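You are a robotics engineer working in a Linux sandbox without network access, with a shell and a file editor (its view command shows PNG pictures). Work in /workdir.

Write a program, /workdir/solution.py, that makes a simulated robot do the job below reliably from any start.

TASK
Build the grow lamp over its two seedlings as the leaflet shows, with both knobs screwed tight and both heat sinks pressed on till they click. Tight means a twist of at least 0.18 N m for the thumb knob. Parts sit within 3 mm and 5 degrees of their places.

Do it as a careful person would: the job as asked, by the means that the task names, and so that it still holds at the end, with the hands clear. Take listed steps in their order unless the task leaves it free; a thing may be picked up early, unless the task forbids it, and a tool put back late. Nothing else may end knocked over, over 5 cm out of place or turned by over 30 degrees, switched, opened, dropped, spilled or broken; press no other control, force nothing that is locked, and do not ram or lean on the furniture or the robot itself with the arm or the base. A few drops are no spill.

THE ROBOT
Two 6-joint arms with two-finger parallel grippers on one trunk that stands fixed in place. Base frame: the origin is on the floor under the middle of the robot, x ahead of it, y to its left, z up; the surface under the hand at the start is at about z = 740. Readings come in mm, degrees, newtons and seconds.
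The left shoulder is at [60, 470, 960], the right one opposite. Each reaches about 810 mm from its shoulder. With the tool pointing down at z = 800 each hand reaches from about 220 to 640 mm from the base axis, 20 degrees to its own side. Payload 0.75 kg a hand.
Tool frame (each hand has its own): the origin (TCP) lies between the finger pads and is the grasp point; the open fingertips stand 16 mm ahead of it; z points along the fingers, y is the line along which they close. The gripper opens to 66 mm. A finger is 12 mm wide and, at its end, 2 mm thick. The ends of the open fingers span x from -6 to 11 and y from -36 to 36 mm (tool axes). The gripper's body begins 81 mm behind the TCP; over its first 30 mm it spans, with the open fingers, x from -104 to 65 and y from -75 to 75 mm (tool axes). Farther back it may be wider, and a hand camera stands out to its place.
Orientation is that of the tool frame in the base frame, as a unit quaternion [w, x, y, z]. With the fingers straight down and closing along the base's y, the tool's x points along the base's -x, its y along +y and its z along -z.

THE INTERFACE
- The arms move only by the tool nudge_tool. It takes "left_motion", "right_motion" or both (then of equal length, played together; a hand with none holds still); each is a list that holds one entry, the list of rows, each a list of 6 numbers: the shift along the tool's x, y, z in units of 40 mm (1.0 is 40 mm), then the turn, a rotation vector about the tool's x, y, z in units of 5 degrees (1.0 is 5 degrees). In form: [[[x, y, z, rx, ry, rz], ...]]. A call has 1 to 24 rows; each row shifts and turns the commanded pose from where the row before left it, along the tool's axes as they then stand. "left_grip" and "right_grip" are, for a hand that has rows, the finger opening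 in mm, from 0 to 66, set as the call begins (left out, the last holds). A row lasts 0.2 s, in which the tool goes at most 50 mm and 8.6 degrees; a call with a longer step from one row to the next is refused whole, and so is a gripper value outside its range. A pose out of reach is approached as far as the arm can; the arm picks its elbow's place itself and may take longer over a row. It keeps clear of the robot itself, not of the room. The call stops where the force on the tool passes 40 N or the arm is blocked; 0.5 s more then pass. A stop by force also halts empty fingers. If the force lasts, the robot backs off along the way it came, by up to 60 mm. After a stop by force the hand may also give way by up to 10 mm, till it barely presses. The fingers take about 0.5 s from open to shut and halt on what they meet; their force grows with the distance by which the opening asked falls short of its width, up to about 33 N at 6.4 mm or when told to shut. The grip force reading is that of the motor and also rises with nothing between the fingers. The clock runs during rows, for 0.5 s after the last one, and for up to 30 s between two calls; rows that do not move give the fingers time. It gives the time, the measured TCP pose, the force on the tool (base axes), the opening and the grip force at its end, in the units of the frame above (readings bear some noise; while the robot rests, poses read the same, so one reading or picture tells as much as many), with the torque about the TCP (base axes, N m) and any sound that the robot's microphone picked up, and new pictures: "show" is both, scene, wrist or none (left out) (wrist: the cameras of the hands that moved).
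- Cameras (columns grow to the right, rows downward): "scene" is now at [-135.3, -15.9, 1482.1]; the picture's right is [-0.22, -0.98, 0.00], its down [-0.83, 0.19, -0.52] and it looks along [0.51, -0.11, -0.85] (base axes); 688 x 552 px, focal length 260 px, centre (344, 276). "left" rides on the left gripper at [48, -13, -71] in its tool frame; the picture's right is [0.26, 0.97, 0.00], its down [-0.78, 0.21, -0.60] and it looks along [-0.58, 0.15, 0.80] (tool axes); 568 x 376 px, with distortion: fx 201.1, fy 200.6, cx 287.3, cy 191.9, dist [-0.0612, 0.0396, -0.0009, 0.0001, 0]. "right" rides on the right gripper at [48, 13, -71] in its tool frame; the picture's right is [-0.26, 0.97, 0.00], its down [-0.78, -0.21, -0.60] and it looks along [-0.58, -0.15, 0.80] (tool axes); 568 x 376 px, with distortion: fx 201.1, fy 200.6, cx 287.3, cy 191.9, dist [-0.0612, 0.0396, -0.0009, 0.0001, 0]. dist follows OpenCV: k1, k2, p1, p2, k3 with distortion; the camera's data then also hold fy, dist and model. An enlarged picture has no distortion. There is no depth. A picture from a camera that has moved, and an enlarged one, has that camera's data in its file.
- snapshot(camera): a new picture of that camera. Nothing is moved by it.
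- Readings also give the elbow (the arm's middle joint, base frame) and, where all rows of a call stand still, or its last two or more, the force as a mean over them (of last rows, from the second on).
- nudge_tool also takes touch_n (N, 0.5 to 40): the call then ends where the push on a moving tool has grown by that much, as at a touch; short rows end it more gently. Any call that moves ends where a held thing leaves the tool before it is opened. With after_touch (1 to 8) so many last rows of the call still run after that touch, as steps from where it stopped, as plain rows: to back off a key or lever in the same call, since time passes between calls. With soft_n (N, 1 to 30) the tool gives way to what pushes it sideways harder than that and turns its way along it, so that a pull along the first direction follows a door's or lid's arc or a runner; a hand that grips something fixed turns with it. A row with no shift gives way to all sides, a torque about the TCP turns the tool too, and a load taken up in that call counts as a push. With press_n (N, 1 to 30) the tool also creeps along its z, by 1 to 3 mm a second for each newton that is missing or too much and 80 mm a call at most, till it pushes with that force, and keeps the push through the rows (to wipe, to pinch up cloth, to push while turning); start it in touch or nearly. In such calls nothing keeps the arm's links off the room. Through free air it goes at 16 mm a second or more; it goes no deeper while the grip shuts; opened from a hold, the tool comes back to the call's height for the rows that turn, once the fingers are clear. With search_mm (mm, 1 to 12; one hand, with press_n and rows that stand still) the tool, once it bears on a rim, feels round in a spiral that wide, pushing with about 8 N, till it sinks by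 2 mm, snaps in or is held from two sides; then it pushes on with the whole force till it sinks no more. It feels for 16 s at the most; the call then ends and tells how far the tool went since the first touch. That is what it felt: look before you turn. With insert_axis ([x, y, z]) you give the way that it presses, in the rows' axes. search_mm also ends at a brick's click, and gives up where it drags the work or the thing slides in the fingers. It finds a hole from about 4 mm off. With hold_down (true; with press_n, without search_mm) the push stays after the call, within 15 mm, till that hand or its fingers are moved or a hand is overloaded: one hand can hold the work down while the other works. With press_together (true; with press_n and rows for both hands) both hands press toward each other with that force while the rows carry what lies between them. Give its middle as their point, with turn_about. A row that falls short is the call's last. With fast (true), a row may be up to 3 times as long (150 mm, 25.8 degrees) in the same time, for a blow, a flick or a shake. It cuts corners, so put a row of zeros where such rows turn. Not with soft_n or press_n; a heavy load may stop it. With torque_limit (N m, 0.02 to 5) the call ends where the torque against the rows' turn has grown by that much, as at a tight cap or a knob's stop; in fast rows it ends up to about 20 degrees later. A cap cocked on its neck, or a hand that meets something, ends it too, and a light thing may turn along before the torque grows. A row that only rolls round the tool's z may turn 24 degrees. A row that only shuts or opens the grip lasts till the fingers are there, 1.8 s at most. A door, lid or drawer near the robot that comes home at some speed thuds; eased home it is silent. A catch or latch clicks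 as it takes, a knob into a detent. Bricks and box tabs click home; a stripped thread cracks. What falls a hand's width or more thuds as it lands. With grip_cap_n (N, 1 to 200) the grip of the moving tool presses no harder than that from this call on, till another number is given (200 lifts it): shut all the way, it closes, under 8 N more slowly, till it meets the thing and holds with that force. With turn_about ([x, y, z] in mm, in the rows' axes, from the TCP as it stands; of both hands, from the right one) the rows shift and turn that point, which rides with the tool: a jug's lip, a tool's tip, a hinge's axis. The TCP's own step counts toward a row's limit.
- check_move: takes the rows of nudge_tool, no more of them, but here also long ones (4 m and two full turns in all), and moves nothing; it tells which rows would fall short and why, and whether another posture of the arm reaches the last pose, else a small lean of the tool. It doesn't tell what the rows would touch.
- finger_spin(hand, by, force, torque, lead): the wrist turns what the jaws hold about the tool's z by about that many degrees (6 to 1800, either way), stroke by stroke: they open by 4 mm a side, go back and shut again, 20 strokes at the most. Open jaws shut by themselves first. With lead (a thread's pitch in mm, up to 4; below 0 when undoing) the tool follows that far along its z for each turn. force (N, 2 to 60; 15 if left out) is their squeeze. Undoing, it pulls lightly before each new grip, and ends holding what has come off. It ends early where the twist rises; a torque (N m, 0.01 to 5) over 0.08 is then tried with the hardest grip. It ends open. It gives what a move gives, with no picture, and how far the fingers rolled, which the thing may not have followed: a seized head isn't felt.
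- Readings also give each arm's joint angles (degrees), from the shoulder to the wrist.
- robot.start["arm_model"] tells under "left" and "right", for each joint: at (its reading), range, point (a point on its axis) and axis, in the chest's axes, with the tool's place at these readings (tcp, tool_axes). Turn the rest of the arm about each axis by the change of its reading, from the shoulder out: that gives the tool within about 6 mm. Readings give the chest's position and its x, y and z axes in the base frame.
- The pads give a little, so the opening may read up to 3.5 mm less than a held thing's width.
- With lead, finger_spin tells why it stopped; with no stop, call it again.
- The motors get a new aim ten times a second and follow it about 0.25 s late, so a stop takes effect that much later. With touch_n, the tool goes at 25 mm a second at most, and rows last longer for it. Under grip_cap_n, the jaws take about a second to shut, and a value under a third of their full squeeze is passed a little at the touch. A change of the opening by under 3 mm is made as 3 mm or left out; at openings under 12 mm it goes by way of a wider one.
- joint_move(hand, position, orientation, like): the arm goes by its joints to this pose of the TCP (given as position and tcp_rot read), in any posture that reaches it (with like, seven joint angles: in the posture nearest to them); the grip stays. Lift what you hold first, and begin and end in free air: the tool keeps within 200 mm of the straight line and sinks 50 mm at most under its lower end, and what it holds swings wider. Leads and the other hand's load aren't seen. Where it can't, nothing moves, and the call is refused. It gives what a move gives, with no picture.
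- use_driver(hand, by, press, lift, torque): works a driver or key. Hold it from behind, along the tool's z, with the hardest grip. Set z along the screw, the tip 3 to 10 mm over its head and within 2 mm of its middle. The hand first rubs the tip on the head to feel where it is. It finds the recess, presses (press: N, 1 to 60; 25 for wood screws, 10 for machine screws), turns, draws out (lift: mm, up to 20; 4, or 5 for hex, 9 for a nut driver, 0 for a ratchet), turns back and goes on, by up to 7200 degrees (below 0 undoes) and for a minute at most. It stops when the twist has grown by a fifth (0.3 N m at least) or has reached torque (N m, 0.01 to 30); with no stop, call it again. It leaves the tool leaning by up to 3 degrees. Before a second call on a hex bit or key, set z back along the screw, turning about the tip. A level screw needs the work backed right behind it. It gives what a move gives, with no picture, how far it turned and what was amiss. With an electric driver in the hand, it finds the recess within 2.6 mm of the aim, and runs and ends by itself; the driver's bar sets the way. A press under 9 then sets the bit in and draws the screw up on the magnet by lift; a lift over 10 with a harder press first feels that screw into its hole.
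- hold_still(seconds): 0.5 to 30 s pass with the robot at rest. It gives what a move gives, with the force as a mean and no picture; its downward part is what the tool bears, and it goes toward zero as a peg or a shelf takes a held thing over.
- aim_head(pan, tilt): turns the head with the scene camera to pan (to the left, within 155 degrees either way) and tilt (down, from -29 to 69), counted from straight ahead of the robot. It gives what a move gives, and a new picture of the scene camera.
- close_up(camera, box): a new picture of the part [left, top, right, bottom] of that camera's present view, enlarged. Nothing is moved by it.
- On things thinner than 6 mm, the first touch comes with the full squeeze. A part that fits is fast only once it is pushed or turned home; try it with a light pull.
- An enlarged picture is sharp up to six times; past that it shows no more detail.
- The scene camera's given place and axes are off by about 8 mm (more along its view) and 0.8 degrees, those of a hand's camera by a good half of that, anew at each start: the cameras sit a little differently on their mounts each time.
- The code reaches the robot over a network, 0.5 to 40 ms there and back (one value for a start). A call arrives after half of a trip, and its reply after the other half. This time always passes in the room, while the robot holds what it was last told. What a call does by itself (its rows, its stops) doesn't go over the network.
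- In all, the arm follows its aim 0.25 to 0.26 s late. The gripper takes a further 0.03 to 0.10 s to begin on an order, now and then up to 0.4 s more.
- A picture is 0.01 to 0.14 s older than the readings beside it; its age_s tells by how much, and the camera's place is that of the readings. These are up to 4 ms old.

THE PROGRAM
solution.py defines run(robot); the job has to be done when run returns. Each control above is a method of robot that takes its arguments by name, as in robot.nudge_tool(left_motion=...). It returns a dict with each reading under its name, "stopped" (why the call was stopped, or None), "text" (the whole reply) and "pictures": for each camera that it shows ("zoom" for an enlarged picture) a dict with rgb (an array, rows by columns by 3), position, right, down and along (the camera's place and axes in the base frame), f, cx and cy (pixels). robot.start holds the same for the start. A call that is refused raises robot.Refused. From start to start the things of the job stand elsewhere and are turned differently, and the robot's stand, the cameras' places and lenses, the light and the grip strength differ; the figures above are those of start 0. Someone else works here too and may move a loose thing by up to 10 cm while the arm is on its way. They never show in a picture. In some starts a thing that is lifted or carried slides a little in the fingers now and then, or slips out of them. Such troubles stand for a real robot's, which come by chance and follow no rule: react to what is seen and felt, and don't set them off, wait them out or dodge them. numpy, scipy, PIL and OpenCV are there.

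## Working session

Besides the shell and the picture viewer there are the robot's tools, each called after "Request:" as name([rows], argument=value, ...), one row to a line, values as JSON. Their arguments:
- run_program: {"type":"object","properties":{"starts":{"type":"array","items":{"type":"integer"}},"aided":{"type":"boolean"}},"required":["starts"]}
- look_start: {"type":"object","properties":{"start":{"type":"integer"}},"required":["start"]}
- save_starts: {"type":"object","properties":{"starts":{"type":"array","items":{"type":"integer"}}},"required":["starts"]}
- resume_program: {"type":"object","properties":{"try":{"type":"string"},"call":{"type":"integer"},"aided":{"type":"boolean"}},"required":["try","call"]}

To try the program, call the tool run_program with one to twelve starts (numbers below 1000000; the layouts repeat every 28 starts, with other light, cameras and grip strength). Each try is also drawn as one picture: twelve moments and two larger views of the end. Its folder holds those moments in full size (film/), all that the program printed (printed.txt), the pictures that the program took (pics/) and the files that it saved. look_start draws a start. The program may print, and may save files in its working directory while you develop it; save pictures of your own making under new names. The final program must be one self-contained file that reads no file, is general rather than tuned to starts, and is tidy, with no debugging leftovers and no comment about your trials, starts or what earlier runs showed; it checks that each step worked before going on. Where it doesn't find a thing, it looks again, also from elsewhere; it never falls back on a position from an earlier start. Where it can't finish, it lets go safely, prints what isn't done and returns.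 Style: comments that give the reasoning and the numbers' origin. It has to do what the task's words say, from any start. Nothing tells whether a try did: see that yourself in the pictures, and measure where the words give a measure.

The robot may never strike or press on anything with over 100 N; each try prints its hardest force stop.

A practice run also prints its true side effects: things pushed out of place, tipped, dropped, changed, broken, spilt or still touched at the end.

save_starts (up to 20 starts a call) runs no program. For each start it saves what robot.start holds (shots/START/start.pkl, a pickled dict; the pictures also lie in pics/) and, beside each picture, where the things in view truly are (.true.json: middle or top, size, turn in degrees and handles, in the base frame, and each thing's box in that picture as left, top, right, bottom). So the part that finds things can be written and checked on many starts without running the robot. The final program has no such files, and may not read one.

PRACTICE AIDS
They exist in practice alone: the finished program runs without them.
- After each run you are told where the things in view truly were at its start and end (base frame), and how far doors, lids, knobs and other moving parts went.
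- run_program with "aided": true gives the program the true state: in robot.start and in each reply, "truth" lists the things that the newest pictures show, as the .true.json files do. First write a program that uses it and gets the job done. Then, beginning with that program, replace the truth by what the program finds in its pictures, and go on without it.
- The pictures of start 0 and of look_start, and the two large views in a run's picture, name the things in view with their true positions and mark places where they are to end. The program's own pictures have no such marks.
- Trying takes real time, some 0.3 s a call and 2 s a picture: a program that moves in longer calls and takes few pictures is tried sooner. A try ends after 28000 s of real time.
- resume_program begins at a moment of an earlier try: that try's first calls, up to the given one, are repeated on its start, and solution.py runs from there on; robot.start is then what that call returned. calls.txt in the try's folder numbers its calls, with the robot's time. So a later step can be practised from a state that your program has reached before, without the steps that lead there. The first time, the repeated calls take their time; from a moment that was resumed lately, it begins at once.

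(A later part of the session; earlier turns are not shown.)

```bash
cd /workdir; cat src/50_plan.py src/55_handling.py
```

```text
# ---------------------------------------------------------------- planning grips

LEANS = range(0, 50, 5)  # beyond 45 degrees the hand's camera meets the table
SMALL = (POST, POT, KNOB, SHADE, MODULE, SINK)


class Place:
    """Where a part goes: a point in the frame of the thing that carries it (none: a spot on the table).

    depth is how far the part travels from first meeting its carrier till it is seated, and over how much
    higher it must be to come in sideways. It is turned like its carrier, or like the thing given as guide.
    """

    def __init__(self, carrier, at, depth=0.0, over=0.0, yaw=0.0, guide=None):
        self.carrier, self.at, self.depth, self.yaw = carrier, np.array(at, float), depth, yaw
        self.clear, self.guide, self.marks = depth + over, guide or carrier, [carrier] if carrier else []

    @property
    def pose(self):
        if not self.carrier:
            return upright(self.at, self.yaw)
        return upright(apply(self.carrier.pose, self.at), yaw_of(self.guide.pose))

    def focus(self, mark):
        """The point of that mark that matters for this place."""
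        return raised(self.pose, self.depth)[:3, 3]


class Studs(Place):
    """The bar's place, given by the tips of the two studs."""

    def __init__(self, posts):
        super().__init__(posts[0], (0, 0, 0), POST_TOP - SHOULDER)
        self.marks = posts

    @property
    def pose(self):
        a, b = (self.focus(post) for post in self.marks)
        way = (a - b) / norm(a - b)
        # The camera looks along the bar, and its error along its sight grows with the square of the distance.
        middle = np.average([a - STUD * way, b + STUD * way], 0, [post.seen_from ** -4 for post in self.marks])
        return upright(middle - self.depth * UP, np.degrees(np.arctan2(way[1], way[0])))

    def focus(self, mark):
        return apply(mark.pose, (0, 0, POST_TOP))


def cheapest(options):
    """The option with the least first entry, or one that costs infinitely much."""
    return min(options, key=lambda option: option[0], default=(np.inf,))


def in_way(points, thing, margin=9.0):
    """Whether any of the points comes within that margin of a small part."""
    near = norm(points[:, :2] - thing.at[:2], axis=1) < thing.kind.radius + margin
    return (points[near, 2] < thing.at[2] + thing.kind.height + 3).any()


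class Planner(Surveyor):
    """Chooses arm and grip for each move of a part. Costs are in rough units of risk."""

    def strain(self, arm, tool, gap, ground, rise):
        """The cost of having the hand at this pose and rising from it; infinite if that can't be done."""
        slack = arm.slack(tool)
        if slack < 0 or arm.slack(raised(tool, rise)) < 0:
            return np.inf
        q = arm.angles(tool)
        near, wide = ground.headroom(self.body(arm, q, gap, load=False))
        return 2 * (wide < 0) + max(0, 1 - slack / 12) + abs(q[5]) / 120 + abs(q[3]) / 40 if near > 0 else np.inf

    def grips(self, arm, kind, m, ground, rise=0, headings=None):
        """The cost of each grip (heading, lean, offset) that is possible on a part at m."""
        costs = {grip: grip[1] / 15 + grip[2] / 25
                 + self.strain(arm, standing(m) @ kind.grip(*grip), kind.opening, ground, max(rise, kind.hover))
                 for grip in itertools.product(headings or kind.headings, LEANS, kind.offsets)}
        return {grip: cost for grip, cost in costs.items() if cost < np.inf}

    def best_grip(self, kind, m, ground):
        """The best grip of either arm on a part at m: cost, arm, grip."""
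        return cheapest((cost, arm, grip) for arm in self.arms for grip, cost in self.grips(arm, kind, m, ground).items())

    def strokes(self, arm, m, costs):
        """For a knob at m: how far each of these grips can be turned clockwise, in whole lobes."""
        spans = {}
        for heading, lean, offset in costs:
            roll, span = arm.angles(standing(m) @ KNOB.grip(heading, lean))[5], 0
            while span < 270 and ((heading - span - 15) % 360, lean, offset) in costs:
                roll, before = arm.angles(standing(m) @ KNOB.grip(heading - span - 15, lean))[5], roll
                if abs(roll - before) > 90:
                    break
                span += 15
            spans[heading, lean, offset] = span // 45 * 45
        return spans

    def endings(self, arm, thing, place):
        """The cost of each grip with which the thing can be put in that place."""
        costs = self.grips(arm, thing.kind, place.pose, self.ground(thing), place.clear + 20)
        if thing.kind is KNOB:
            spans = self.strokes(arm, place.pose, costs)
            costs = {grip: 0.2 * costs[grip] + grip[1] / 4 + 500 / spans[grip] for grip in costs if spans[grip]}
        return costs

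    @staticmethod
    def pair(kind, first, second):
        """The cheapest two grips that are the same on the part, up to its symmetry: cost, first, second."""
        best = {}
        for grip in sorted(second, key=second.get, reverse=True):
            best[grip[0] % kind.symmetry if kind.keyed else 0, *grip[1:]] = grip
        pairs = [(grip, best.get((grip[0] % kind.symmetry if kind.keyed else 0, *grip[1:]))) for grip in first]
        return min([(first[a] + second[b], a, b) for a, b in pairs if b], default=(np.inf, None, None))

    def lamp(self):
        """Stand-ins for the tall parts of the finished lamp: the two posts, then what they carry."""
        top = PLATE + SHOULDER
        parts = [(POST, -STUD, PLATE), (POST, STUD, PLATE), (BAR, 0, top)]
        parts += [(kind, side * x, top + z) for side in (-1, 1) for kind, x, z in ((KNOB, STUD, 14), (SINK, HOLE, 25))]
        return [Thing(kind, self.base.pose @ pose((x, 0, z))) for kind, x, z in parts]

    def spots(self, thing, taboo=np.zeros((0, 3))):
        """Bare spots for a part to wait on, clear of the taboo points; the middle, which both arms reach, first."""
        bare = self.table & (self.ground(thing).tops < TABLE + 1)
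        bare[tuple(cells_of(taboo[taboo[:, 2] < TABLE + thing.kind.height + 15]).T)] = False
        points = grid((220, 560), (-380, 380), pitch=20)
        room = CELL * ndimage.distance_transform_edt(bare)[tuple(cells_of(points).T)] - thing.kind.radius
        found = []
        for i in np.argsort(np.abs(points[:, 1]) + points[:, 0] - 4 * np.minimum(room, 35)):
            if room[i] > 15 and all(norm(points[i] - other) > 45 for other in found):
                found.append(points[i])
        return [(*point, TABLE) for point in found[:10]]

    def layovers(self, thing, starts, spots):
        """The ways to set the thing down on these spots: cost, arm, grip, spot, grip there; and the grips there."""
        kind, ground = thing.kind, self.ground(thing)
        for spot in spots:
            there = {arm: self.grips(arm, kind, pose(spot), ground, headings=range(0, 360, 15)) for arm in self.arms}
            for yaw in range(0, kind.symmetry if kind.keyed else 1, 15):
                turned = {arm: {((heading - yaw) % 360, *rest): cost for (heading, *rest), cost in there[arm].items()
                                if (heading - yaw) % 360 in kind.headings} for arm in self.arms}
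                for arm in starts:
                    cost, a, b = self.pair(kind, starts[arm], turned[arm])
                    yield (cost, arm, a, Place(None, spot, yaw=yaw), b), turned

    def plan(self, thing, place):
        """The cheapest next move of the thing towards its place: cost, arm, grip, where to, grip there."""
        kind, ground = thing.kind, self.ground(thing)
        starts = {arm: self.grips(arm, kind, thing.pose, ground) for arm in self.arms}
        ends = {arm: self.endings(arm, thing, place) for arm in self.arms}
        moves = [(cost, arm, a, place, b) for arm in self.arms for cost, a, b in [self.pair(kind, starts[arm], ends[arm])]]
        # Setting a part down on the way costs time and is one more chance for a slip.
        least = 6 + sum(min([np.inf] + [c for costs in side.values() for c in costs.values()]) for side in (starts, ends))
        if kind in SMALL and cheapest(moves)[0] > least + 2:
            for (cost, *move), there in self.layovers(thing, starts, self.spots(thing)):
                moves.append((cost + 6 + min(self.pair(kind, there[arm], ends[arm])[0] for arm in self.arms), *move))
        return cheapest(moves)

    def plan_aside(self, thing, starts, taboo=np.zeros((0, 3))):
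        """The cheapest move of the thing to a spot from which it can be taken even when the lamp stands."""
        spots, later = self.spots(thing, taboo), self.ground(thing, coming=self.lamp())
        ease = {spot: self.best_grip(thing.kind, pose(spot), later)[0] for spot in spots}
        return cheapest((cost + ease[tuple(spot.at)], arm, a, spot, b)
                        for (cost, arm, a, spot, b), _ in self.layovers(thing, starts, spots))

    def drags(self, bar, ground):
        """Ways to pull the bar along with shut fingers in a big hole: cost, arm, tool poses, end pose, swept points."""
        rim = BAR.shape.solids[0].hull[::4]
        for arm, side in itertools.product(self.arms, (-1, 1)):
            hole = (side * HOLE, 0, 0)
            over = pose(apply(bar.pose, hole) + 2.5 * UP)
            hooks = sorted(((lean / 15 + self.strain(arm, over @ BAR.grip(heading, lean), 0, ground, BAR.hover), heading, lean)
                            for heading in range(0, 360, 15) for lean in LEANS))[:3]
            for (cost, heading, lean), way in itertools.product(hooks, np.radians(range(0, 360, 20))):
                step = 10 * np.array([np.cos(way), np.sin(way), 0])
                # The fingers cross the hole's play, about one step, before they bear on its wall.
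                m, tools, swept = bar.pose, [shifted(over @ BAR.grip(heading, lean), i * step) for i in (0, 1)], []
                while cost < np.inf and len(tools) < 16 and step @ (arm.shoulder - m[:3, 3]) > 0:
                    # A rod that rubs on the table turns as if it had a radius of gyration of a third of its length.
                    spin = np.cross(m[:3, :3] @ hole, step)[2] / (HOLE ** 2 + 88 ** 2)
                    m = shifted(swivel(apply(m, hole), np.degrees(spin)) @ m, step)
                    tools = tools + [shifted(tools[-1], step)]
                    if ground.headroom(apply(m, rim) + 2 * UP)[0] < 0 or self.strain(arm, tools[-1], 0, ground, BAR.hover) > 9:
                        break
                    swept = swept + [apply(m, rim), self.body(arm, arm.angles(tools[-1]), 0)]
                    if len(tools) % 2:
                        yield cost + len(tools) / 10, arm, tools, m, np.vstack(swept)

    def plan_room(self, thing, coming=(), gone=()):
        """How to get at a thing that no grip reaches: cost, parts to set aside, points to keep clear, drag.

        coming will stand there by the time that it is taken, and gone will be gone.
        """
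        kind, movable = thing.kind, [other for other in self.loose(*SMALL) if other is not thing]
        then, options = self.ground(thing, *movable, coming=coming), []
        drags = self.drags(thing, self.ground(thing, *movable)) if kind is BAR and thing.at[2] < TABLE + 10 else ()
        for effort, puller, tools, m, swept in [(0, None, None, thing.pose, np.zeros((0, 3))), *drags]:
            crossed = {other for other in movable if in_way(swept, other)}
            for arm in [puller] if puller else self.arms:
                for grip, cost in self.grips(arm, kind, m, then).items():
                    body = self.body(arm, arm.angles(standing(m) @ kind.grip(*grip)), kind.opening)
                    aside = crossed | {other for other in movable if other not in gone and in_way(body, other)}
                    if aside or puller:
                        options.append((effort + cost + 3 * len(aside), aside, np.vstack([swept, body]),
                                        puller and (puller, tools)))
        return cheapest(options)


# ---------------------------------------------------------------- picking and placing

class Handler(Planner):
    """Picks parts up and puts them in their places, looking before and after each contact."""

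    def sight(self, arm, thing, sink=3.0, tilt=0.7):
        """Measure a part with the hand's camera; tells whether it stands about where it was thought to."""
        kind = thing.kind
        reach, spin = (8, 8) if thing.measured else (14, 12 if kind.radius > 40 else 90)
        spin = min(spin, kind.symmetry / 2)
        view = self.view(arm, apply(thing.pose, kind.shape.hull), reach + 3)
        m, share, _ = locate([view], kind.shape, thing.pose, (reach, reach, sink, 0, 0, spin),
                             (5, 5, sink / 2, tilt, tilt, 5 if spin else 0.01), self.others(thing))
        if share > SEEN:
            thing.pose, thing.measured = m, True
        return share > SEEN

    def sight_load(self, arm):
        """Measure how the load lies in the fingers; it may have slid or swung between the pads."""
        thing, kind = arm.load, arm.load.kind
        view = self.view(arm, apply(thing.pose, kind.shape.hull), 5)
        m = view.tool @ arm.hold
        pads = inv(m) @ upright(apply(view.tool, (0, 0, 9)), yaw_of(view.tool))
        spin = 12 if kind in (KNOB, SINK) else 0  # these two may turn as the fingers shut
        # The fingers' gap shows that it is there, so a poorer match will do against a background of its colour.
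        best = 0.7 * SEEN
        for extent in ((3, 2.5, 2, 0, 3, spin), (5, 1.5, 8, 0, 3, spin), (4, 1.5, 4, 0, 14, spin)):
            found, share, _ = locate([view], kind.shape, m, extent, (3, 2, 3, 1, 5, 3 if kind.symmetry else .01),
                                     frame=pads)
            if share > best:
                arm.hold, best = inv(view.tool) @ found, share + 0.05
            if best > 0.7:
                break
        thing.pose = arm.tool @ arm.hold

    def sight_mark(self, arm, place, mark, kind):
        """Measure the place with the camera that measures the part, so that their errors cancel."""
        hull, focus, found = apply(mark.pose, mark.kind.shape.hull), place.focus(mark), []
        frame = inv(mark.pose) @ upright(focus, yaw_of(mark.pose))
        for reach, spin in ((4, 2 * (mark.kind is BAR)), (12, 5 * mark.kind.keyed)):
            view = self.view(arm, hull[norm(hull - focus, axis=1) < kind.surround], reach + 1)
            found.append(locate([view], mark.kind.shape, mark.pose, (reach, reach, 2, 0, 0, spin),
                                (3, 3, 1.5, .4, .4, 1 + spin if mark.kind.symmetry else .01), self.others(mark), frame))
            if found[-1][1] > SEEN + 0.1:
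                break
        m, share, _ = max(found, key=lambda match: match[1])
        if share > SEEN:
            if norm((m - mark.pose)[:2, 3]) > 6:
                self.move_lamp(mark.pose, m)
            mark.pose, mark.seen_from = m, norm(view.camera[:3, 3] - focus)
        return share > SEEN

    def approach(self, arm, thing, tool):
        """Go over the thing and measure it. One that is not there is searched for, and False is given."""
        self.travel(arm, raised(tool, thing.kind.hover))
        if self.sight(arm, thing):
            return True
        self.forget(thing)
        self.survey(thing.at)
        return False

    def reach_down(self, arm, kind, tool):
        """From over a part down to its grip."""
        arm.glide(raised(tool, kind.hover - 6), side=1.2, spin=1.5)
        arm.line(raised(tool, 4), 10)
        if arm.tool[2, 3] > tool[2, 3] + 10:
            raise Trouble(f"the fingers met something over the {kind.name}")
        arm.line(tool)
        if abs(arm.tool[2, 3] - tool[2, 3]) > 1.5:
            arm.line(tool)  # now with the aim put right

    def shut(self, arm, kind, force):
        gap = arm.grip(0, force, 4)
        if not kind.width - 4.5 < gap < kind.width + 2:
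            raise Trouble(f"the fingers shut to {gap} mm on the {kind.name}")

    def pick(self, arm, thing, grip):
        """Take the thing with that grip. Gives False, with nothing touched, if it stands otherwise than planned."""
        kind, planned, guessed = thing.kind, thing.pose, not thing.measured
        arm.opening = kind.opening
        if not self.approach(arm, thing, standing(planned) @ kind.grip(*grip)):
            return False
        turned = wrap(yaw_of(thing.pose) - yaw_of(planned))
        if kind.keyed and abs(turned) > 6:
            return False
        tool = standing(thing.pose) @ kind.grip(grip[0] - turned * (not kind.keyed), *grip[1:])
        # The head's camera places things only to some millimetres, which is too coarse for a narrow squeeze.
        for other in self.loose(*SMALL):
            if not other.measured and in_way(apply(tool, gripper_points(kind.opening)), other, 15):
                guessed |= self.sight(arm, other)
        if guessed and self.strain(arm, tool, kind.opening, self.ground(thing), kind.hover) == np.inf:
            return False
        self.reach_down(arm, kind, tool)
        self.shut(arm, kind, kind.force)
        # The fingers centre the part between them.
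        arm.load, arm.hold, arm.source = thing, inv(arm.tool) @ thing.pose, (thing.pose, grip)
        arm.hold[1, 3] -= apply(arm.hold, inv(thing.pose)[:3] @ np.append(tool[:3, 3], 1))[1]
        arm.line(raised(arm.tool, 30), 10, 0)
        return True

    def let_go(self, arm, kind):
        """Ease off, open, and rise clear of the part."""
        arm.relax()
        arm.load = None
        arm.grip(kind.opening, rows=2)
        arm.line(raised(arm.tool, kind.hover), 12)

    def peek(self, arm, place, mark, tool):
        """A pose near the place from which the camera best sees that mark past the load."""
        ground, thing, best = self.ground(), arm.load, (-np.inf, raised(tool, place.clear + 20))
        level, focus = upright(tool[:3, 3], yaw_of(tool)), place.focus(mark)
        far = apply(inv(level), focus)[0] * (thing.kind is BAR)
        for ahead, aside, above in itertools.product(np.arange(min(far, 0) - 25, max(far, 0) + 26, 25),
                                                     (-50, -25, 0, 25, 50), (20, 35)):
            m = shifted(tool, level[:3, :3] @ (ahead, aside, place.clear + above))
            if arm.slack(m) < 0 or ground.headroom(self.body(arm, arm.angles(m), arm.gap))[0] < 8:
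                continue
            view = self.masked(View(arm.lens, m @ arm.mount), arm, m)
            edges = view.outline(mark.kind.shape, mark.pose, [(thing.kind.shape, m @ arm.hold)])[0]
            seen = edges.weight[norm(apply(mark.pose, edges.at) - focus, axis=1) < thing.kind.surround].sum()
            score = np.log(1 + seen * view.scale(focus)) - norm([ahead, aside, above]) / 250
            best = max(best, (score, m), key=lambda option: option[0])
        return best[1]

    def put(self, arm, place, grip):
        """Bring the load into its place, with that grip's heading; it is still held afterwards."""
        kind = arm.load.kind
        # The load's turn at its place follows from how it lies in the fingers.
        turned = wrap(grip[0] + 180 - yaw_of(arm.tool) + yaw_of(arm.load.pose))
        turned = np.round(turned / kind.symmetry) * kind.symmetry if kind.keyed and place.carrier else turned

        def seated():
            return place.pose @ upright((0, 0, 0), turned) @ inv(arm.hold)

        if not place.carrier:
            self.travel(arm, raised(seated(), 15))
            self.sight_load(arm)
            arm.line(raised(seated(), 6))
            arm.line(raised(seated(), -2), 3, 0)
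            if arm.load.at[2] > place.at[2] + 5:
                raise Trouble("something stands on the spot that seemed bare")
            return
        for attempt in range(5):
            for mark in sorted(place.marks, key=lambda mark: -norm(place.focus(mark) - seated()[:3, 3])):
                self.travel(arm, self.peek(arm, place, mark, seated()))
                self.sight_load(arm)
                if not self.sight_mark(arm, place, mark, kind):
                    self.find_lamp()
                    break
            else:
                if self.feel_in(arm, place, seated, attempt):
                    return
        raise Trouble(f"the {kind.name} does not go in")

    def feel_in(self, arm, place, seated, attempt):
        """Try the spot that was measured, then a spiral round it; tells whether the load went in."""
        kind, enough = arm.load.kind, place.depth / 2
        # A knob slides on by only 3 mm, too little to tell by sight; so its height on top of the stud is felt first.
        for i, radius in enumerate([3.5] * (kind.thread > 0) + [0, 1.0, 1.3, 1.6, 1.9, 2.2]):
            angle, tool = 2.4 * (7 * attempt + i), seated()  # the golden angle spreads the tries evenly
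            twist = 0.5 * radius * kind.per_mm * np.sin(1.7 * angle) * (kind not in SMALL)
            height = self.tap(arm, place, shifted(swivel(tool[:3, 3], twist) @ tool, about_z(np.degrees(angle))[:, 0] * radius))
            if radius > 3:
                enough = height - 1.9
            elif height < enough and self.both_ends_down(arm, place):
                return True
            arm.line(raised(arm.tool, place.depth + 12 - height), 8, 0)
            self.sight_load(arm)
        return False

    def both_ends_down(self, arm, place):
        """The bar swings between the pads if only one of its ends finds its stud."""
        if arm.load.kind is not BAR:
            return True
        self.sight_load(arm)
        return apply(arm.load.pose, [(-STUD, 0, 0), (STUD, 0, 0)])[:, 2].max() < place.pose[2, 3] + place.depth - 8

    def tap(self, arm, place, tool):
        """Lower the load till it is seated or held up; gives how high over its seat it then is."""
        seat, level = (tool @ arm.hold)[2, 3], place.depth + 4
        if norm((arm.tool - tool)[:2, 3]) > 8:
            arm.line(raised(tool, max(place.clear + 18, (arm.true_pose(arm.plan) - tool)[2, 3] - 10)))
            arm.line(raised(tool, level + 10))
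        arm.glide(raised(tool, level), arm.hold[:3, 3], 0.6, 0.5 * arm.load.kind.per_mm)
        height = arm.load.at[2] - seat
        while level > -9:
            # The arm presses with 2 N for each mm that it stays behind, so steps are short near the rim and the seat.
            before, step = height, 7 if 8 < height < place.depth - 4 else 4
            level -= step
            arm.line(raised(tool, level), 3, 0)
            height = arm.load.at[2] - seat
            if height > level + 2.5 and (height > before - step / 3 or height < 1.5):
                break
        return height

    def sits(self, arm, thing, place):
        """Whether the part that was just let go is seen seated in its place."""
        if not self.sight(arm, thing, sink=6, tilt=3):
            self.forget(thing)
            raise Trouble(f"the {thing.kind.name} is not seen where it was put")
        # A part that looks amiss gets a second chance, with its place measured from this very pose.
        for again in (False, True):
            for mark in place.marks * again:
                self.sight_mark(arm, place, mark, thing.kind)
            miss = inv(place.pose) @ thing.pose
            askew = abs(wrap(yaw_of(miss), thing.kind.symmetry)) if thing.kind.keyed and place.carrier else 0
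            if norm(miss[:2, 3]) < 4 and miss[2, 3] < 3 and max(tilt_of(miss), askew) < 3.5:
                return True
        return False
```

```bash
cd /workdir; cat src/60_job.py; cat dev/wrap.py; cat dev/f1.py; cat dev/ld.py
```

```text
# ---------------------------------------------------------------- the job

PITCH = 1.2  # of the studs' thread (mm a turn)
# A knob runs free with under 0.05 N m and must reach 0.18. Gripped with 20 N it slips at about 0.3.
SNUG, TIGHT = 0.15, 0.24


class Builder(Handler):
    """Builds the lamp in the leaflet's order."""

    def screw(self, arm, place, grip):
        """Turn the held knob down its stud, stroke by stroke; tells whether it came tight."""
        knob, tool = arm.load, arm.tool
        span = self.strokes(arm, place.pose, self.grips(arm, KNOB, place.pose, self.ground(), place.clear + 20))[grip]
        axis, full = apply(tool, arm.hold[:3, 3]), 360 * KNOB.thread / PITCH
        arm.load, turned, twists, force = None, 0, [0.0], 23

        def joints(angle, turned):
            """The hand at this angle of a stroke. It follows the thread, and presses till that has caught."""
            return arm.angles(raised(swivel(axis, -angle) @ tool, -KNOB.thread * min(turned / full, 1) - 3 * (turned < 300)))

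        def stroke(end, piece, force, limit):
            """Grip, turn piece by piece, let go and come back; tells whether the twist passed the limit."""
            nonlocal turned
            self.shut(arm, KNOB, force)
            angle, passed = 0, False
            while angle < end and not passed:
                step = min(piece, end - angle)
                arm.follow([joints(angle + part, turned + part) for part in np.linspace(0, step, 8)], 40, 0)
                angle, turned = angle + step, turned + step
                # The last joint is a soft spring: how far it stays behind tells the twist better than the readings do.
                twists.append(STIFFNESS[5] * arm.sign * np.radians(arm.plan - arm.q)[5] / -tool[2, 2])
                passed = twists[-1] - np.median(twists) > limit
            arm.relax()
            arm.grip(42)
            # An upright hand only turns its last joint, and may do that fast.
            back = [joints(part, turned) for part in np.linspace(angle, 0, 28)]
            arm.follow(back, 35 if grip[1] else 110, fast=not grip[1])
            if norm((arm.tool - arm.true_pose(arm.plan))[:3, 3]) > 3:
                arm.glide(arm.true_pose(arm.plan), side=1.5, spin=3)
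            return passed

        while turned < 2 * full and force < 33:
            # Slipping on the lobes, the twist comes and goes every 45 degrees; so pieces end at changing phases.
            if stroke(span, 67.5 if turned + span < 0.85 * full else 22.5, 20, SNUG):
                if stroke(40, 4, force, TIGHT):
                    knob.pose = place.pose
                    return True
                force += 2
        return False

    def press(self, sink):
        """Push a heat sink straight down, harder and harder, till it snaps."""
        cost, *choice = self.best_grip(FINS, sink.pose, self.ground(sink))
        if cost == np.inf:
            raise Trouble("no hand reaches the top of the heat sink")
        arm, grip = choice
        arm.opening = FINS.opening
        self.travel(arm, raised(standing(sink.pose) @ FINS.grip(*grip), FINS.hover))
        tool = standing(sink.pose) @ FINS.grip(*grip)
        arm.glide(raised(tool, 5), side=1.2, spin=3)
        arm.line(raised(tool, -2), 3, 0)
        seat, tip, drift = arm.tool, (0, 0, 16), np.zeros(3)
        for force in range(10, 54, 4):
            # The joints are springs of unlike stiffness; each is led by just what it bears under an upright force.
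            joints, axes, here = arm.chain(arm.q + arm.zero)
            torques = np.cross(axes, apply(here, tip) - joints) @ UP * -force / 1000
            miss = apply(here, tip) - apply(seat, tip)
            drift = (drift - 0.5 * miss) * (1, 1, 0) + miss * UP
            lead = arm.angles(shifted(seat, drift)) + np.degrees(torques / STIFFNESS)
            if arm.follow(np.linspace(arm.plan, lead, 3)[1:], None, 0) or self.snapped or norm(miss) > 8:
                break
        arm.relax()
        arm.line(raised(arm.tool, FINS.hover + 5), 8, 0)
        if not self.snapped:
            raise Trouble("the heat sink has not snapped on")
        return True

    def carry(self, thing, arm, grip, place, end):
        """Take the thing to a place, and screw it down there if it needs that; tells whether it is there."""
        if not self.pick(arm, thing, grip):
            return False
        self.snapped = False
        self.put(arm, place, end)
        loose = thing.kind.thread and place.carrier and not self.screw(arm, place, end)
        self.let_go(arm, thing.kind)
        if not self.snapped and not self.sits(arm, thing, place):
            return False
        if loose:
            self.doubts.append(f"a {thing.kind.name} is on its stud but not tight")
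        return True

    def set_aside(self, thing, taboo=np.zeros((0, 3))):
        starts = {arm: self.grips(arm, thing.kind, thing.pose, self.ground(thing)) for arm in self.arms}
        cost, *move = self.plan_aside(thing, starts, taboo)
        if cost < np.inf:
            self.carry(thing, *move)
        return cost < np.inf

    def drag(self, bar, arm, tools):
        """Pull the bar along with the shut fingers in one of its big holes, then find it anew."""
        planned = bar.pose
        arm.opening = 0.0
        if not self.approach(arm, bar, tools[0]) or span_of(planned, bar.pose) > 8:
            return
        first, last = (shifted(m, (bar.pose - planned)[:3, 3] * (1, 1, 0)) for m in (tools[0], tools[-1]))
        self.reach_down(arm, BAR, first)
        arm.line(last, 8, 0)
        arm.line(between(last, first, 1 / len(tools)), 8, 0)
        arm.line(raised(arm.tool, BAR.hover), 10, 0)
        self.forget(bar)
        self.survey(last[:3, 3])

    def make_room(self, things, coming=(), gone=()):
        """Do the next thing that brings one of these parts within reach: set a neighbour aside, or drag it."""
        cost, *way = cheapest((*self.plan_room(thing, coming, gone), thing) for thing in things)
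        if cost < np.inf:
            aside, taboo, drag, thing = way
            if not aside:
                return self.drag(thing, *drag)
            if any(self.set_aside(other, taboo) for other in sorted(aside, key=lambda other: -other.kind.height)):
                return None
        raise Trouble(f"no grip reaches the {things[0].kind.name}")

    def open_up(self):
        """Fetch one part out that the standing lamp would shut in; tells whether none is left."""
        lamp, posts = self.lamp(), self.loose(POST)
        for bar in self.loose(BAR):
            if self.best_grip(BAR, bar.pose, self.ground(bar, *posts, coming=lamp[:2]))[0] == np.inf:
                self.make_room([bar], lamp[:2], posts)
                return False
        for thing in self.loose(KNOB, SHADE, MODULE, SINK):
            now, later = (self.best_grip(thing.kind, thing.pose, self.ground(thing, coming=coming))[0] for coming in ((), lamp))
            if later > max(4.5, now + 1.5) and self.set_aside(thing):
                return False
        return True

    def fit_one(self, kind, place):
        """Make the next move that gets a part of this kind into the place; gives the part once it is there."""
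        if not self.loose(kind):
            raise Trouble(f"no loose {kind.name} is to be seen")
        cost, *move = cheapest((*self.plan(thing, place), thing) for thing in self.loose(kind))
        if cost == np.inf:
            return self.make_room(self.loose(kind))
        arm, grip, target, end, thing = move
        if self.carry(thing, arm, grip, target, end) and target is place:
            thing.fitted = True
            return thing
        return None

    def recover(self):
        """After a mishap: get clear, see where everything stands, and set down what is still held."""
        self.call("hold_still", seconds=1)
        near = None
        for arm in self.arms:
            if arm.lost_load():
                near = arm.load.at
                self.things.remove(arm.load)
                arm.load = None
            if not arm.load and 3 < arm.gap < 60:
                arm.grip(min(66, arm.gap + 12))
            if arm.slack(raised(arm.tool, 40)) > -2:
                arm.line(raised(arm.tool, 40), 10, 0)
        self.survey(near)
        for arm in self.arms:
            if thing := arm.load:
                source, grip = arm.source
                cost, *move = self.plan_aside(thing, {arm: {grip: 0}})
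                self.put(arm, *move[2:] if cost < np.inf else (Place(None, source[:3, 3], yaw=yaw_of(source)), grip))
                self.let_go(arm, thing.kind)

    def persist(self, step, *arguments):
        """Repeat a step till it gives a result; a mishap is put right and the step taken up again."""
        mishaps, upset = 0, False
        for _ in range(25):
            try:
                if upset:
                    self.recover()
                    upset = False
                if result := step(*arguments):
                    return result
            except Trouble as trouble:
                mishaps, upset = mishaps + 1, True
                if mishaps > 4:
                    raise
                print("Mishap:", trouble)
        raise Trouble("the same step is tried over and over")

    def mount(self, kind, place):
        return self.persist(self.fit_one, kind, place)

    def build(self):
        sides = (1, -1)
        saucer = self.mount(SAUCER, Place(self.base, (0, 0, PLATE), 6))
        for side in sides:
            self.mount(POT, Place(saucer, (side * HOLE, 0, 2.5), 10))
        self.persist(self.open_up)
        posts = [self.mount(POST, Place(self.base, (side * STUD, 0, PLATE), 38 - PLATE)) for side in sides]
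        bar = self.mount(BAR, Studs(posts))
        for post in posts:
            self.mount(KNOB, Place(post, (0, 0, SHOULDER + BAR_TOP), POST_TOP - SHOULDER - BAR_TOP))
        shades = [self.mount(SHADE, Place(bar, (side * HOLE, 0, -12), 26)) for side in sides]
        for shade in shades:
            self.mount(MODULE, Place(shade, (0, 0, 37), 7))
        for shade in shades:
            sink = self.mount(SINK, Place(shade, (0, 0, 37), 7, over=11, guide=bar))
            if not self.snapped:
                self.persist(self.press, sink)

    def withdraw(self):
        """Leave the work with empty hands, well clear of it."""
        try:
            if any(arm.load for arm in self.arms):
                self.recover()
            for arm in self.arms:
                self.park(arm)
        except Trouble as trouble:
            print("Not done: getting the hands clear;", trouble)


def run(robot):
    builder = Builder(robot)
    try:
        builder.prepare()
        builder.build()
    except (Trouble, robot.Refused) as trouble:
        print("Giving up:", trouble)
    builder.withdraw()
    undone = builder.doubts + [f"{left} x {kind.name} not fitted" for kind, count in STOCK.items() if kind is not HOLDER
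                               for left in [count - sum(thing.fitted for thing in builder.all(kind))] if left]
    print("Not done: " + "; ".join(undone) if undone else "The lamp is built.")


# ================================================================ development wrapper
import sys, pickle, time, base64, zlib, traceback, functools
np.set_printoptions(precision=2, suppress=True, linewidth=220)
KINDS={k.name:k for k in (BASE,SAUCER,BAR,POST,POT,SHADE,MODULE,KNOB,SINK,HOLDER)}
NAMES={'lamp base':BASE,'pot saucer':SAUCER,'lamp bar':BAR,'square post':POST,'seedling pot':POT,'lamp shade':SHADE,'light module':MODULE,'thumb knob':KNOB,'heat sink':SINK,'post holder':HOLDER}
class DEV: out=None; n=0; t=0; depth=0; fits=[]; g=None; done=[]; log=[]; last=None; truth=None; pics=0
def P(*a): print('%4d %5.0f '%(DEV.n,DEV.t)+'  '*DEV.depth+' '.join(map(str,a)),file=DEV.out,flush=True)
def v6(m): return np.r_[m[:3,3],turn_of(m[:3,:3])]
def kname(shape): return next((k.name for k in KINDS.values() if k.shape is shape),'?')
def brief(x):
    if isinstance(x,Arm): return x.name[0].upper()
    if isinstance(x,Thing): return '%s%s'%(x.kind.name,x.at.round().astype(int))
    if isinstance(x,Kind): return x.name
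    if isinstance(x,Place): return ('place' if x.carrier else 'spot')+str(x.pose[:3,3].round().astype(int))
    if isinstance(x,np.ndarray) and x.shape==(4,4): return str(x[:3,3].round(1))
    if isinstance(x,(tuple,list)): return '('+','.join(map(brief,x))+')'
    if isinstance(x,float): return '%.2f'%x
    return str(x)
def traced(cls,name,inline=False):
    f=getattr(cls,name)
    @functools.wraps(f)
    def w(self,*a,**k):
        if not inline: P(name,*map(brief,a))
        DEV.depth+=1
        try: r=f(self,*a,**k)
        except Trouble as e:
            if not hasattr(e,'told'): e.told=1; P('TROUBLE',e)
            raise
        finally: DEV.depth-=1
        if inline: P(name,*map(brief,a),'->',brief(r))
        elif r is False: P('-> False')
        return r
    setattr(cls,name,w)
_call=Rig.call
def call(self,name,**k):
    DEV.n+=1; r=_call(self,name,**k)
    if 'time' in r: DEV.t=r['time']
    if 'left_position' in r: DEV.last=r
    DEV.log.append((name,k,{a:b for a,b in r.items() if a not in('pictures','truth')},[(a.q.copy(),a.aim) for a in self.arms]))
    extra=[l for l in r.get('text','').split('\n') if re.search('heard|reach',l) and 'none' not in l.lower()]
    if r.get('stopped') or extra: P('!!',name,r.get('stopped'),extra)
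    return r
Rig.call=call
_fit=fit
def fit(views,shape,start,freedom,spans=(2.5,1.5,1.,.7),others=(),prior=None,frame=np.eye(4)):
    r=_fit(views,shape,start,freedom,spans,others,prior,frame); ref=getattr(DEV,'ref',None); ref=start if ref is None else ref
    i=len(DEV.fits); v=views[0]
    if hasattr(v,'tool'):
        P('fit#%d %s %.2f'%(i,kname(shape),r[1]),r[0][:3,3],'yaw %.1f tilt %.1f'%(yaw_of(r[0]),tilt_of(r[0])),'d',v6(inv(ref@frame)@r[0]@frame).round(1))
        DEV.fits.append(dict(n=DEV.n,png=cv2.imencode('.png',v.rgb)[1],blocked=cv2.imencode('.png',v.blocked)[1],f=v.f,middle=v.middle,camera=v.camera,tool=v.tool,kind=kname(shape),ref=ref,start=start,args=getattr(DEV,'args',None),freedom=freedom,others=[(kname(s),m) for s,m in others],frame=frame,result=r))
    return r
_locate=locate
def locate(views,shape,m,extent,*a,**k):
    DEV.ref=m; DEV.args=extent
    try: return _locate(views,shape,m,extent,*a,**k)
    finally: DEV.ref=DEV.args=None
_line,_glide,_grip=Arm.line,Arm.glide,Arm.grip
def rt(arm,e,at):
    u=at[:2]-arm.shoulder[:2]; u=u/norm(u); return np.array([e[:2]@u,e[1]*u[0]-e[0]*u[1],e[2]]).round(1)
def line(self,goal,*a,**k):
    r=_line(self,goal,*a,**k); p=self.hold[:3,3] if self.load else np.zeros(3)
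    if VERBOSE: P('line z%.1f'%goal[2,3],'err',rt(self,apply(self.tool,p)-apply(goal,p),goal[:3,3]),turn_of(self.tool[:3,:3]@goal[:3,:3].T).round(1),'F',DEV.last[self.name+'_force'],self.gap)
    return r
def glide(self,goal,point=(0,0,0),*a,**k):
    n=DEV.n; r=_glide(self,goal,point,*a,**k)
    if VERBOSE: P('glide %d'%(DEV.n-n),'err',rt(self,apply(self.tool,point)-apply(goal,point),goal[:3,3]),turn_of(self.tool[:3,:3]@goal[:3,:3].T).round(1))
    return r
def grip(self,*a,**k):
    r=_grip(self,*a,**k)
    if VERBOSE: P('grip',a,r,DEV.last[self.name+'_finger_force'])
    return r
Arm.line,Arm.glide,Arm.grip=line,glide,grip
for n_ in TRACED:
    if hasattr(Builder,n_): traced(Builder,n_)
for n_ in ('plan','sits','tap'): traced(Builder,n_,True)
def state(g):
    return dict(n=DEV.n,things=[{**t.__dict__,'kind':t.kind.name} for t in g.things],done=list(DEV.done),
        rig={k:v for k,v in g.__dict__.items() if k not in('robot','arms','things','base') and not callable(v)},
        arms=[{**{k:v for k,v in a.__dict__.items() if k!='rig'},'lens':{**a.lens,'rgb':0*a.lens['rgb']},'load':g.things.index(a.load) if a.load else None} for a in g.arms])
def checkpoint(g,tag):
    open('cp_%s.bin'%tag,'wb').write(zlib.compress(pickle.dumps(state(g)))); P('CHECKPOINT',tag,'call',DEV.n)
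def restore(robot,s):
    g=Builder.__new__(Builder); g.robot=robot; g.__dict__.update(s['rig']); g.things=[]; g.arms=[]
    for d in s['things']:
        t=Thing.__new__(Thing); t.__dict__.update(d); t.kind=KINDS[d['kind']]; g.things.append(t)
    for d in s['arms']:
        a=Arm.__new__(Arm); a.__dict__.update(d); a.rig=g; a.load=None if d['load'] is None else g.things[d['load']]; g.arms.append(a)
    g.base=g.all(BASE)[0]; DEV.n=s['n']; DEV.replay=list(s['done']); DEV.done=list(s['done']); DEV.last=robot.start
    return g
_mount=Builder.mount
def mount(self,kind,*a,**k):
    if getattr(DEV,'replay',None): return self.things[DEV.replay.pop(0)]
    if len(DEV.done)>=STOP_AFTER: raise StopIteration
    t=_mount(self,kind,*a,**k); DEV.done.append(self.things.index(t)); checkpoint(self,len(DEV.done)); return t
Builder.mount=mount
def true_of(name,at):
    T=[t for t in DEV.last.get('truth') or [] if name in t['name']]
    t=min(T,key=lambda t:norm(np.array(t['centre'][:2])-at[:2]),default=None)
    return t and (t['centre'],t['yaw'],t['tilt'])
def report(a,tag):
    r=DEV.last; P(tag,'tool',a.tool[:3,3],'yaw %.1f'%yaw_of(a.tool),'gap',a.gap,r[a.name+'_finger_force'],'F',r[a.name+'_force'],'T',r[a.name+'_torque'])
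def said(r): P('TEXT',[l for l in r['text'].split('\n') if not re.match(r'(left|right|chest|head|time|truth)',l)])
def true_things(g):
    r=g.call('snapshot',camera='scene'); return r.get('truth') or []
def run(robot):
    DEV.out=open('out.txt','w'); DEV.n=0; DEV.fits=[]; DEV.done=[]; DEV.log=[]; DEV.depth=0; DEV.replay=None; t0=time.process_time()
    try:
        if STATE: g=restore(robot,pickle.loads(zlib.decompress(base64.b64decode(STATE))))
        else:
            g=Builder(robot); begin(g); checkpoint(g,0)
        DEV.g=g; experiment(g)
    except StopIteration: pass
    except Exception as e:
        P('END',traceback.format_exc() if not isinstance(e,Trouble) else e); print('FAILED',repr(e))
    finally:
        P('cpu %.0f'%(time.process_time()-t0)); pickle.dump(DEV.fits,open('fits.pkl','wb')); pickle.dump(DEV.log,open('log.pkl','wb')); DEV.out.close()
def begin(g):
    g.prepare(); P('base',v6(g.base.pose))
    for a in g.arms: P(a.name,a.zero,v6(a.mount@inv(a.nominal_mount)))
    cv2.imwrite('clutter.png',np.dstack([g.clutter-TABLE,g.ground().tops-TABLE,60*g.table]).clip(0,255).astype(np.uint8)[::-1,::-1])
_take=Builder.take_stock
def take_stock(self,outlook):
    old=list(self.things); _take(self,outlook); DEV.pics+=1; v=outlook.view
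    pickle.dump(dict(rgb=cv2.imencode('.png',v.rgb)[1],blocked=cv2.imencode('.png',v.blocked)[1],f=v.f,middle=v.middle,camera=v.camera,things=[(t.kind.name,t.pose,t.fitted,t in old) for t in self.things]),open('stock_%d.pkl'%DEV.pics,'wb'))
    P('stock#%d'%DEV.pics,'gone',brief([t for t in old if t not in self.things]),'new',brief([t for t in self.things if t not in old]),'missing',brief(self.missing()))
Builder.take_stock=take_stock
_sits=Builder.sits
def sits(self,arm,thing,place):
    r=_sits(self,arm,thing,place); miss=inv(place.pose)@thing.pose
    P('  miss',miss[:3,3].round(1),'tilt %.1f yaw %.1f'%(tilt_of(miss),wrap(yaw_of(miss),thing.kind.symmetry or 1)),'true',true_of(next(k for k,v in NAMES.items() if v is thing.kind),thing.at)); return r
Builder.sits=sits
_follow=Arm.follow
def follow(self,path,pace=30.,learn=.6,**k):
    r=_follow(self,path,pace,learn,**k); f=sys._getframe(1)
    if f.f_code.co_name=='press': report(self,'  push %d'%f.f_locals['force'])
    if f.f_code.co_name=='stroke' and not learn:
        L=f.f_locals; P('  piece %d of %d'%(L['angle']+L['step'],L['turned']+L['step']),'twist %.2f'%(10.4*self.sign*np.radians(self.plan-self.q)[5]),'T %.2f'%DEV.last[self.name+'_torque'][2],'err',(self.tool-self.true_pose(self.plan))[:3,3].round(1),self.gap)
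    return r
Arm.follow=follow
def experiment(g):
    try: g.build()
    finally: g.withdraw(); P('doubts',g.doubts); print('doubts',g.doubts,'fitted',sum(t.fitted for t in g.things))
"""Kinematic dry run of the whole job: python3 f1.py [-v] layouts..."""
import sys,pickle,glob,json,time,traceback
ROOT='/workdir/'
exec(''.join(open(f).read() for f in sorted(glob.glob(ROOT+'src/*.py'))))
np.set_printoptions(precision=1,suppress=True,linewidth=200)
NAMES={'lamp base':BASE,'pot saucer':SAUCER,'lamp bar':BAR,'square post':POST,'seedling pot':POT,'lamp shade':SHADE,'light module':MODULE,'thumb knob':KNOB,'heat sink':SINK,'post holder':HOLDER}
class Fake:
    def __init__(s,n): s.start=pickle.load(open(ROOT+'shots/%d/start.pkl'%n,'rb'))
class S: calls=0; rows=0; out=''; turned=0; ends={}; worst=99; rng=None
def follow(a,path,pace=30.,learn=.6,**o):
    rows=a.paced(path,pace) if pace else path; S.calls+=-(-len(rows)//24); S.rows+=len(rows); who=sys._getframe(1).f_code.co_name
    sl=min(a.slack(a.true_pose(q)) for q in rows)
    if sl<-5 and who!='press': S.out+=' [slack %.0f %s]'%(sl,sys._getframe(2).f_code.co_name)
    y=yaw_of(a.tool); q0=a.q; a.plan=np.array(rows[-1]); a.q=a.plan.copy()
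    if who=='stroke' and not learn:
        S.turned+=(y-yaw_of(a.tool))%360
        if S.turned>2160: a.q[5]-=a.sign*2
    if who=='press': a.q=q0; a.rig.snapped=True
    if a.load: a.load.pose=a.tool@a.hold
    a.aim=a.chain(a.q)[2]
def grip(a,opening,force=200,rows=1):
    a.opening=float(opening); a.gap=opening or S.kind.width-1; S.calls+=1; S.rows+=4; return a.gap
Arm.follow=follow; Arm.grip=grip
class G(Builder):
    def call(s,*a,**k): pass
    def sight(s,arm,t,**k):
        if not t.measured and S.noise: t.pose=upright(t.at+S.rng.normal(0,1,3)*(2,2,0),yaw_of(t.pose)+S.rng.normal(0,2 if t.kind.radius>40 else 8))
        t.measured=True; return True
    def sight_load(s,arm): pass
    def sight_mark(s,*a): return True
    def tap(s,arm,place,tool):
        h=Builder.tap(s,arm,place,tool); return 10 if arm.load.kind.thread and norm((tool@arm.hold-place.pose)[:2,3])>3 else h
    def sits(s,*a): return True
    def survey(s,near=None):
        for a in s.arms: s.park(a)
    def forget(s,t): pass
    def press(s,*a):
        S.out+=' press:%s%d'%(s.best_grip(FINS,a[0].pose,s.ground(a[0]))[1].name[0],s.best_grip(FINS,a[0].pose,s.ground(a[0]))[2][1]); return Builder.press(s,*a)
    def drags(s,*a):
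        for o in Builder.drags(s,*a): S.ends[id(o[2])]=o; yield o
    def drag(s,bar,arm,tools):
        m=S.ends[id(tools)][3]; S.out+=' drag:%s%d'%(arm.name[0],10*len(tools)-20); p=bar.pose; Builder.drag(s,bar,arm,tools); bar.pose=m; bar.measured=False
    def screw(s,arm,place,grip):
        S.turned=0; n=S.calls; r=Builder.screw(s,arm,place,grip); S.out+='/%d'%(S.calls-n); return r
    def pick(s,arm,t,grip):
        S.kind=t.kind; S.out+=' %s:%s%d'%(t.kind.name.split()[-1][:3],arm.name[0],grip[1])+('@%d'%grip[2] if grip[2] else '')
        r=Builder.pick(s,arm,t,grip); S.out+='' if r else '?'; return r
    def put(s,arm,place,grip):
        S.out+='' if place.carrier else '>'; Builder.put(s,arm,place,grip)
    def route(s,arm,goal):
        try: return Builder.route(s,arm,goal)
        except Trouble: S.fail=(s,arm,goal); pickle.dump((arm.name,arm.q,goal),open('/tmp/route.pkl','wb')); raise
    def recover(s): raise RuntimeError
def world(n,seed=0):
    g=G(Fake(n)); T=json.load(open(ROOT+'shots/%d/pics/000_scene.true.json'%n))['things']; S.rng=np.random.default_rng(seed+n); S.noise=seed>0
    g.things=[Thing(NAMES[t['name']],upright((*t['centre'][:2],t['foot_top_z'][0]),t['yaw'])) for t in T if t['name'] in NAMES]
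    g.base=B=g.all(BASE)[0]; B.fitted=True; X,Y=MAP_POINTS[...,0],MAP_POINTS[...,1]
    g.clutter[(abs(X-B.at[0]-50)<75)&(abs(Y-B.at[1]+460)<65)]=860; g.clutter[(abs(X-B.at[0]-30)<90)&(abs(Y-B.at[1]-410)<50)]=810
    g.clutter[X>B.at[0]+290]=900; g.table=X>B.at[0]-185
    if S.noise:
        for a in g.arms: a.zero=S.rng.normal(0,1,6)*(.5,.4,.4,1.5,1,1.5)
    return g
if __name__=='__main__':
  seed=int(sys.argv[1])
  for n in map(int,sys.argv[2:]):
    g=world(n,seed); S.calls=S.rows=0; S.out='%2d'%n; t0=time.time()
    if g.missing(): S.out+=' MISSING %s'%[k.name for k in g.missing()]
    try:
        for a in g.arms: g.park(a)
        g.build(); g.withdraw()
    except RuntimeError: S.out+=' XXX'
    except Exception as e: S.out+=' XXX '+(str(e) if isinstance(e,Trouble) else traceback.format_exc())
    print(S.out,'| %d calls %d rows %.0fs'%(S.calls,S.rows,time.time()-t0),flush=True)
import sys,pickle,glob,zlib,json,time
ROOT='/workdir/'
exec(''.join(open(f).read() for f in sorted(glob.glob(ROOT+'src/*.py'))))
np.set_printoptions(precision=1,suppress=True,linewidth=200)
KINDS={k.name:k for k in (BASE,SAUCER,BAR,POST,POT,SHADE,MODULE,KNOB,SINK,HOLDER)}
def load(path):
    s=pickle.loads(zlib.decompress(open(ROOT+'runs/'+path,'rb').read()))
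    g=Builder.__new__(Builder); g.robot=None; g.__dict__.update(s['rig']); g.things=[]; g.arms=[]
    for d in s['things']:
        t=Thing.__new__(Thing); t.__dict__.update(d); t.kind=KINDS[d['kind']]; g.things.append(t)
    for d in s['arms']:
        a=Arm.__new__(Arm); a.__dict__.update(d); a.rig=g; a.load=None; g.arms.append(a)
    g.base=g.all(BASE)[0]; return g
def mapimg(g,name='a',pts=None):
    t=g.ground().tops; im=np.dstack([g.clutter-TABLE,t-TABLE,60*g.table]).clip(0,255).astype(np.uint8)*1
    im=cv2.convertScaleAbs(im,alpha=1.6)
    if pts is not None: im[tuple(cells_of(pts).T)]=(0,255,255)
    cv2.imwrite(ROOT+'pics/%s.png'%name,cv2.resize(im[::-1,::-1][40:,80:-80],None,fx=2,fy=2,interpolation=cv2.INTER_NEAREST))
```

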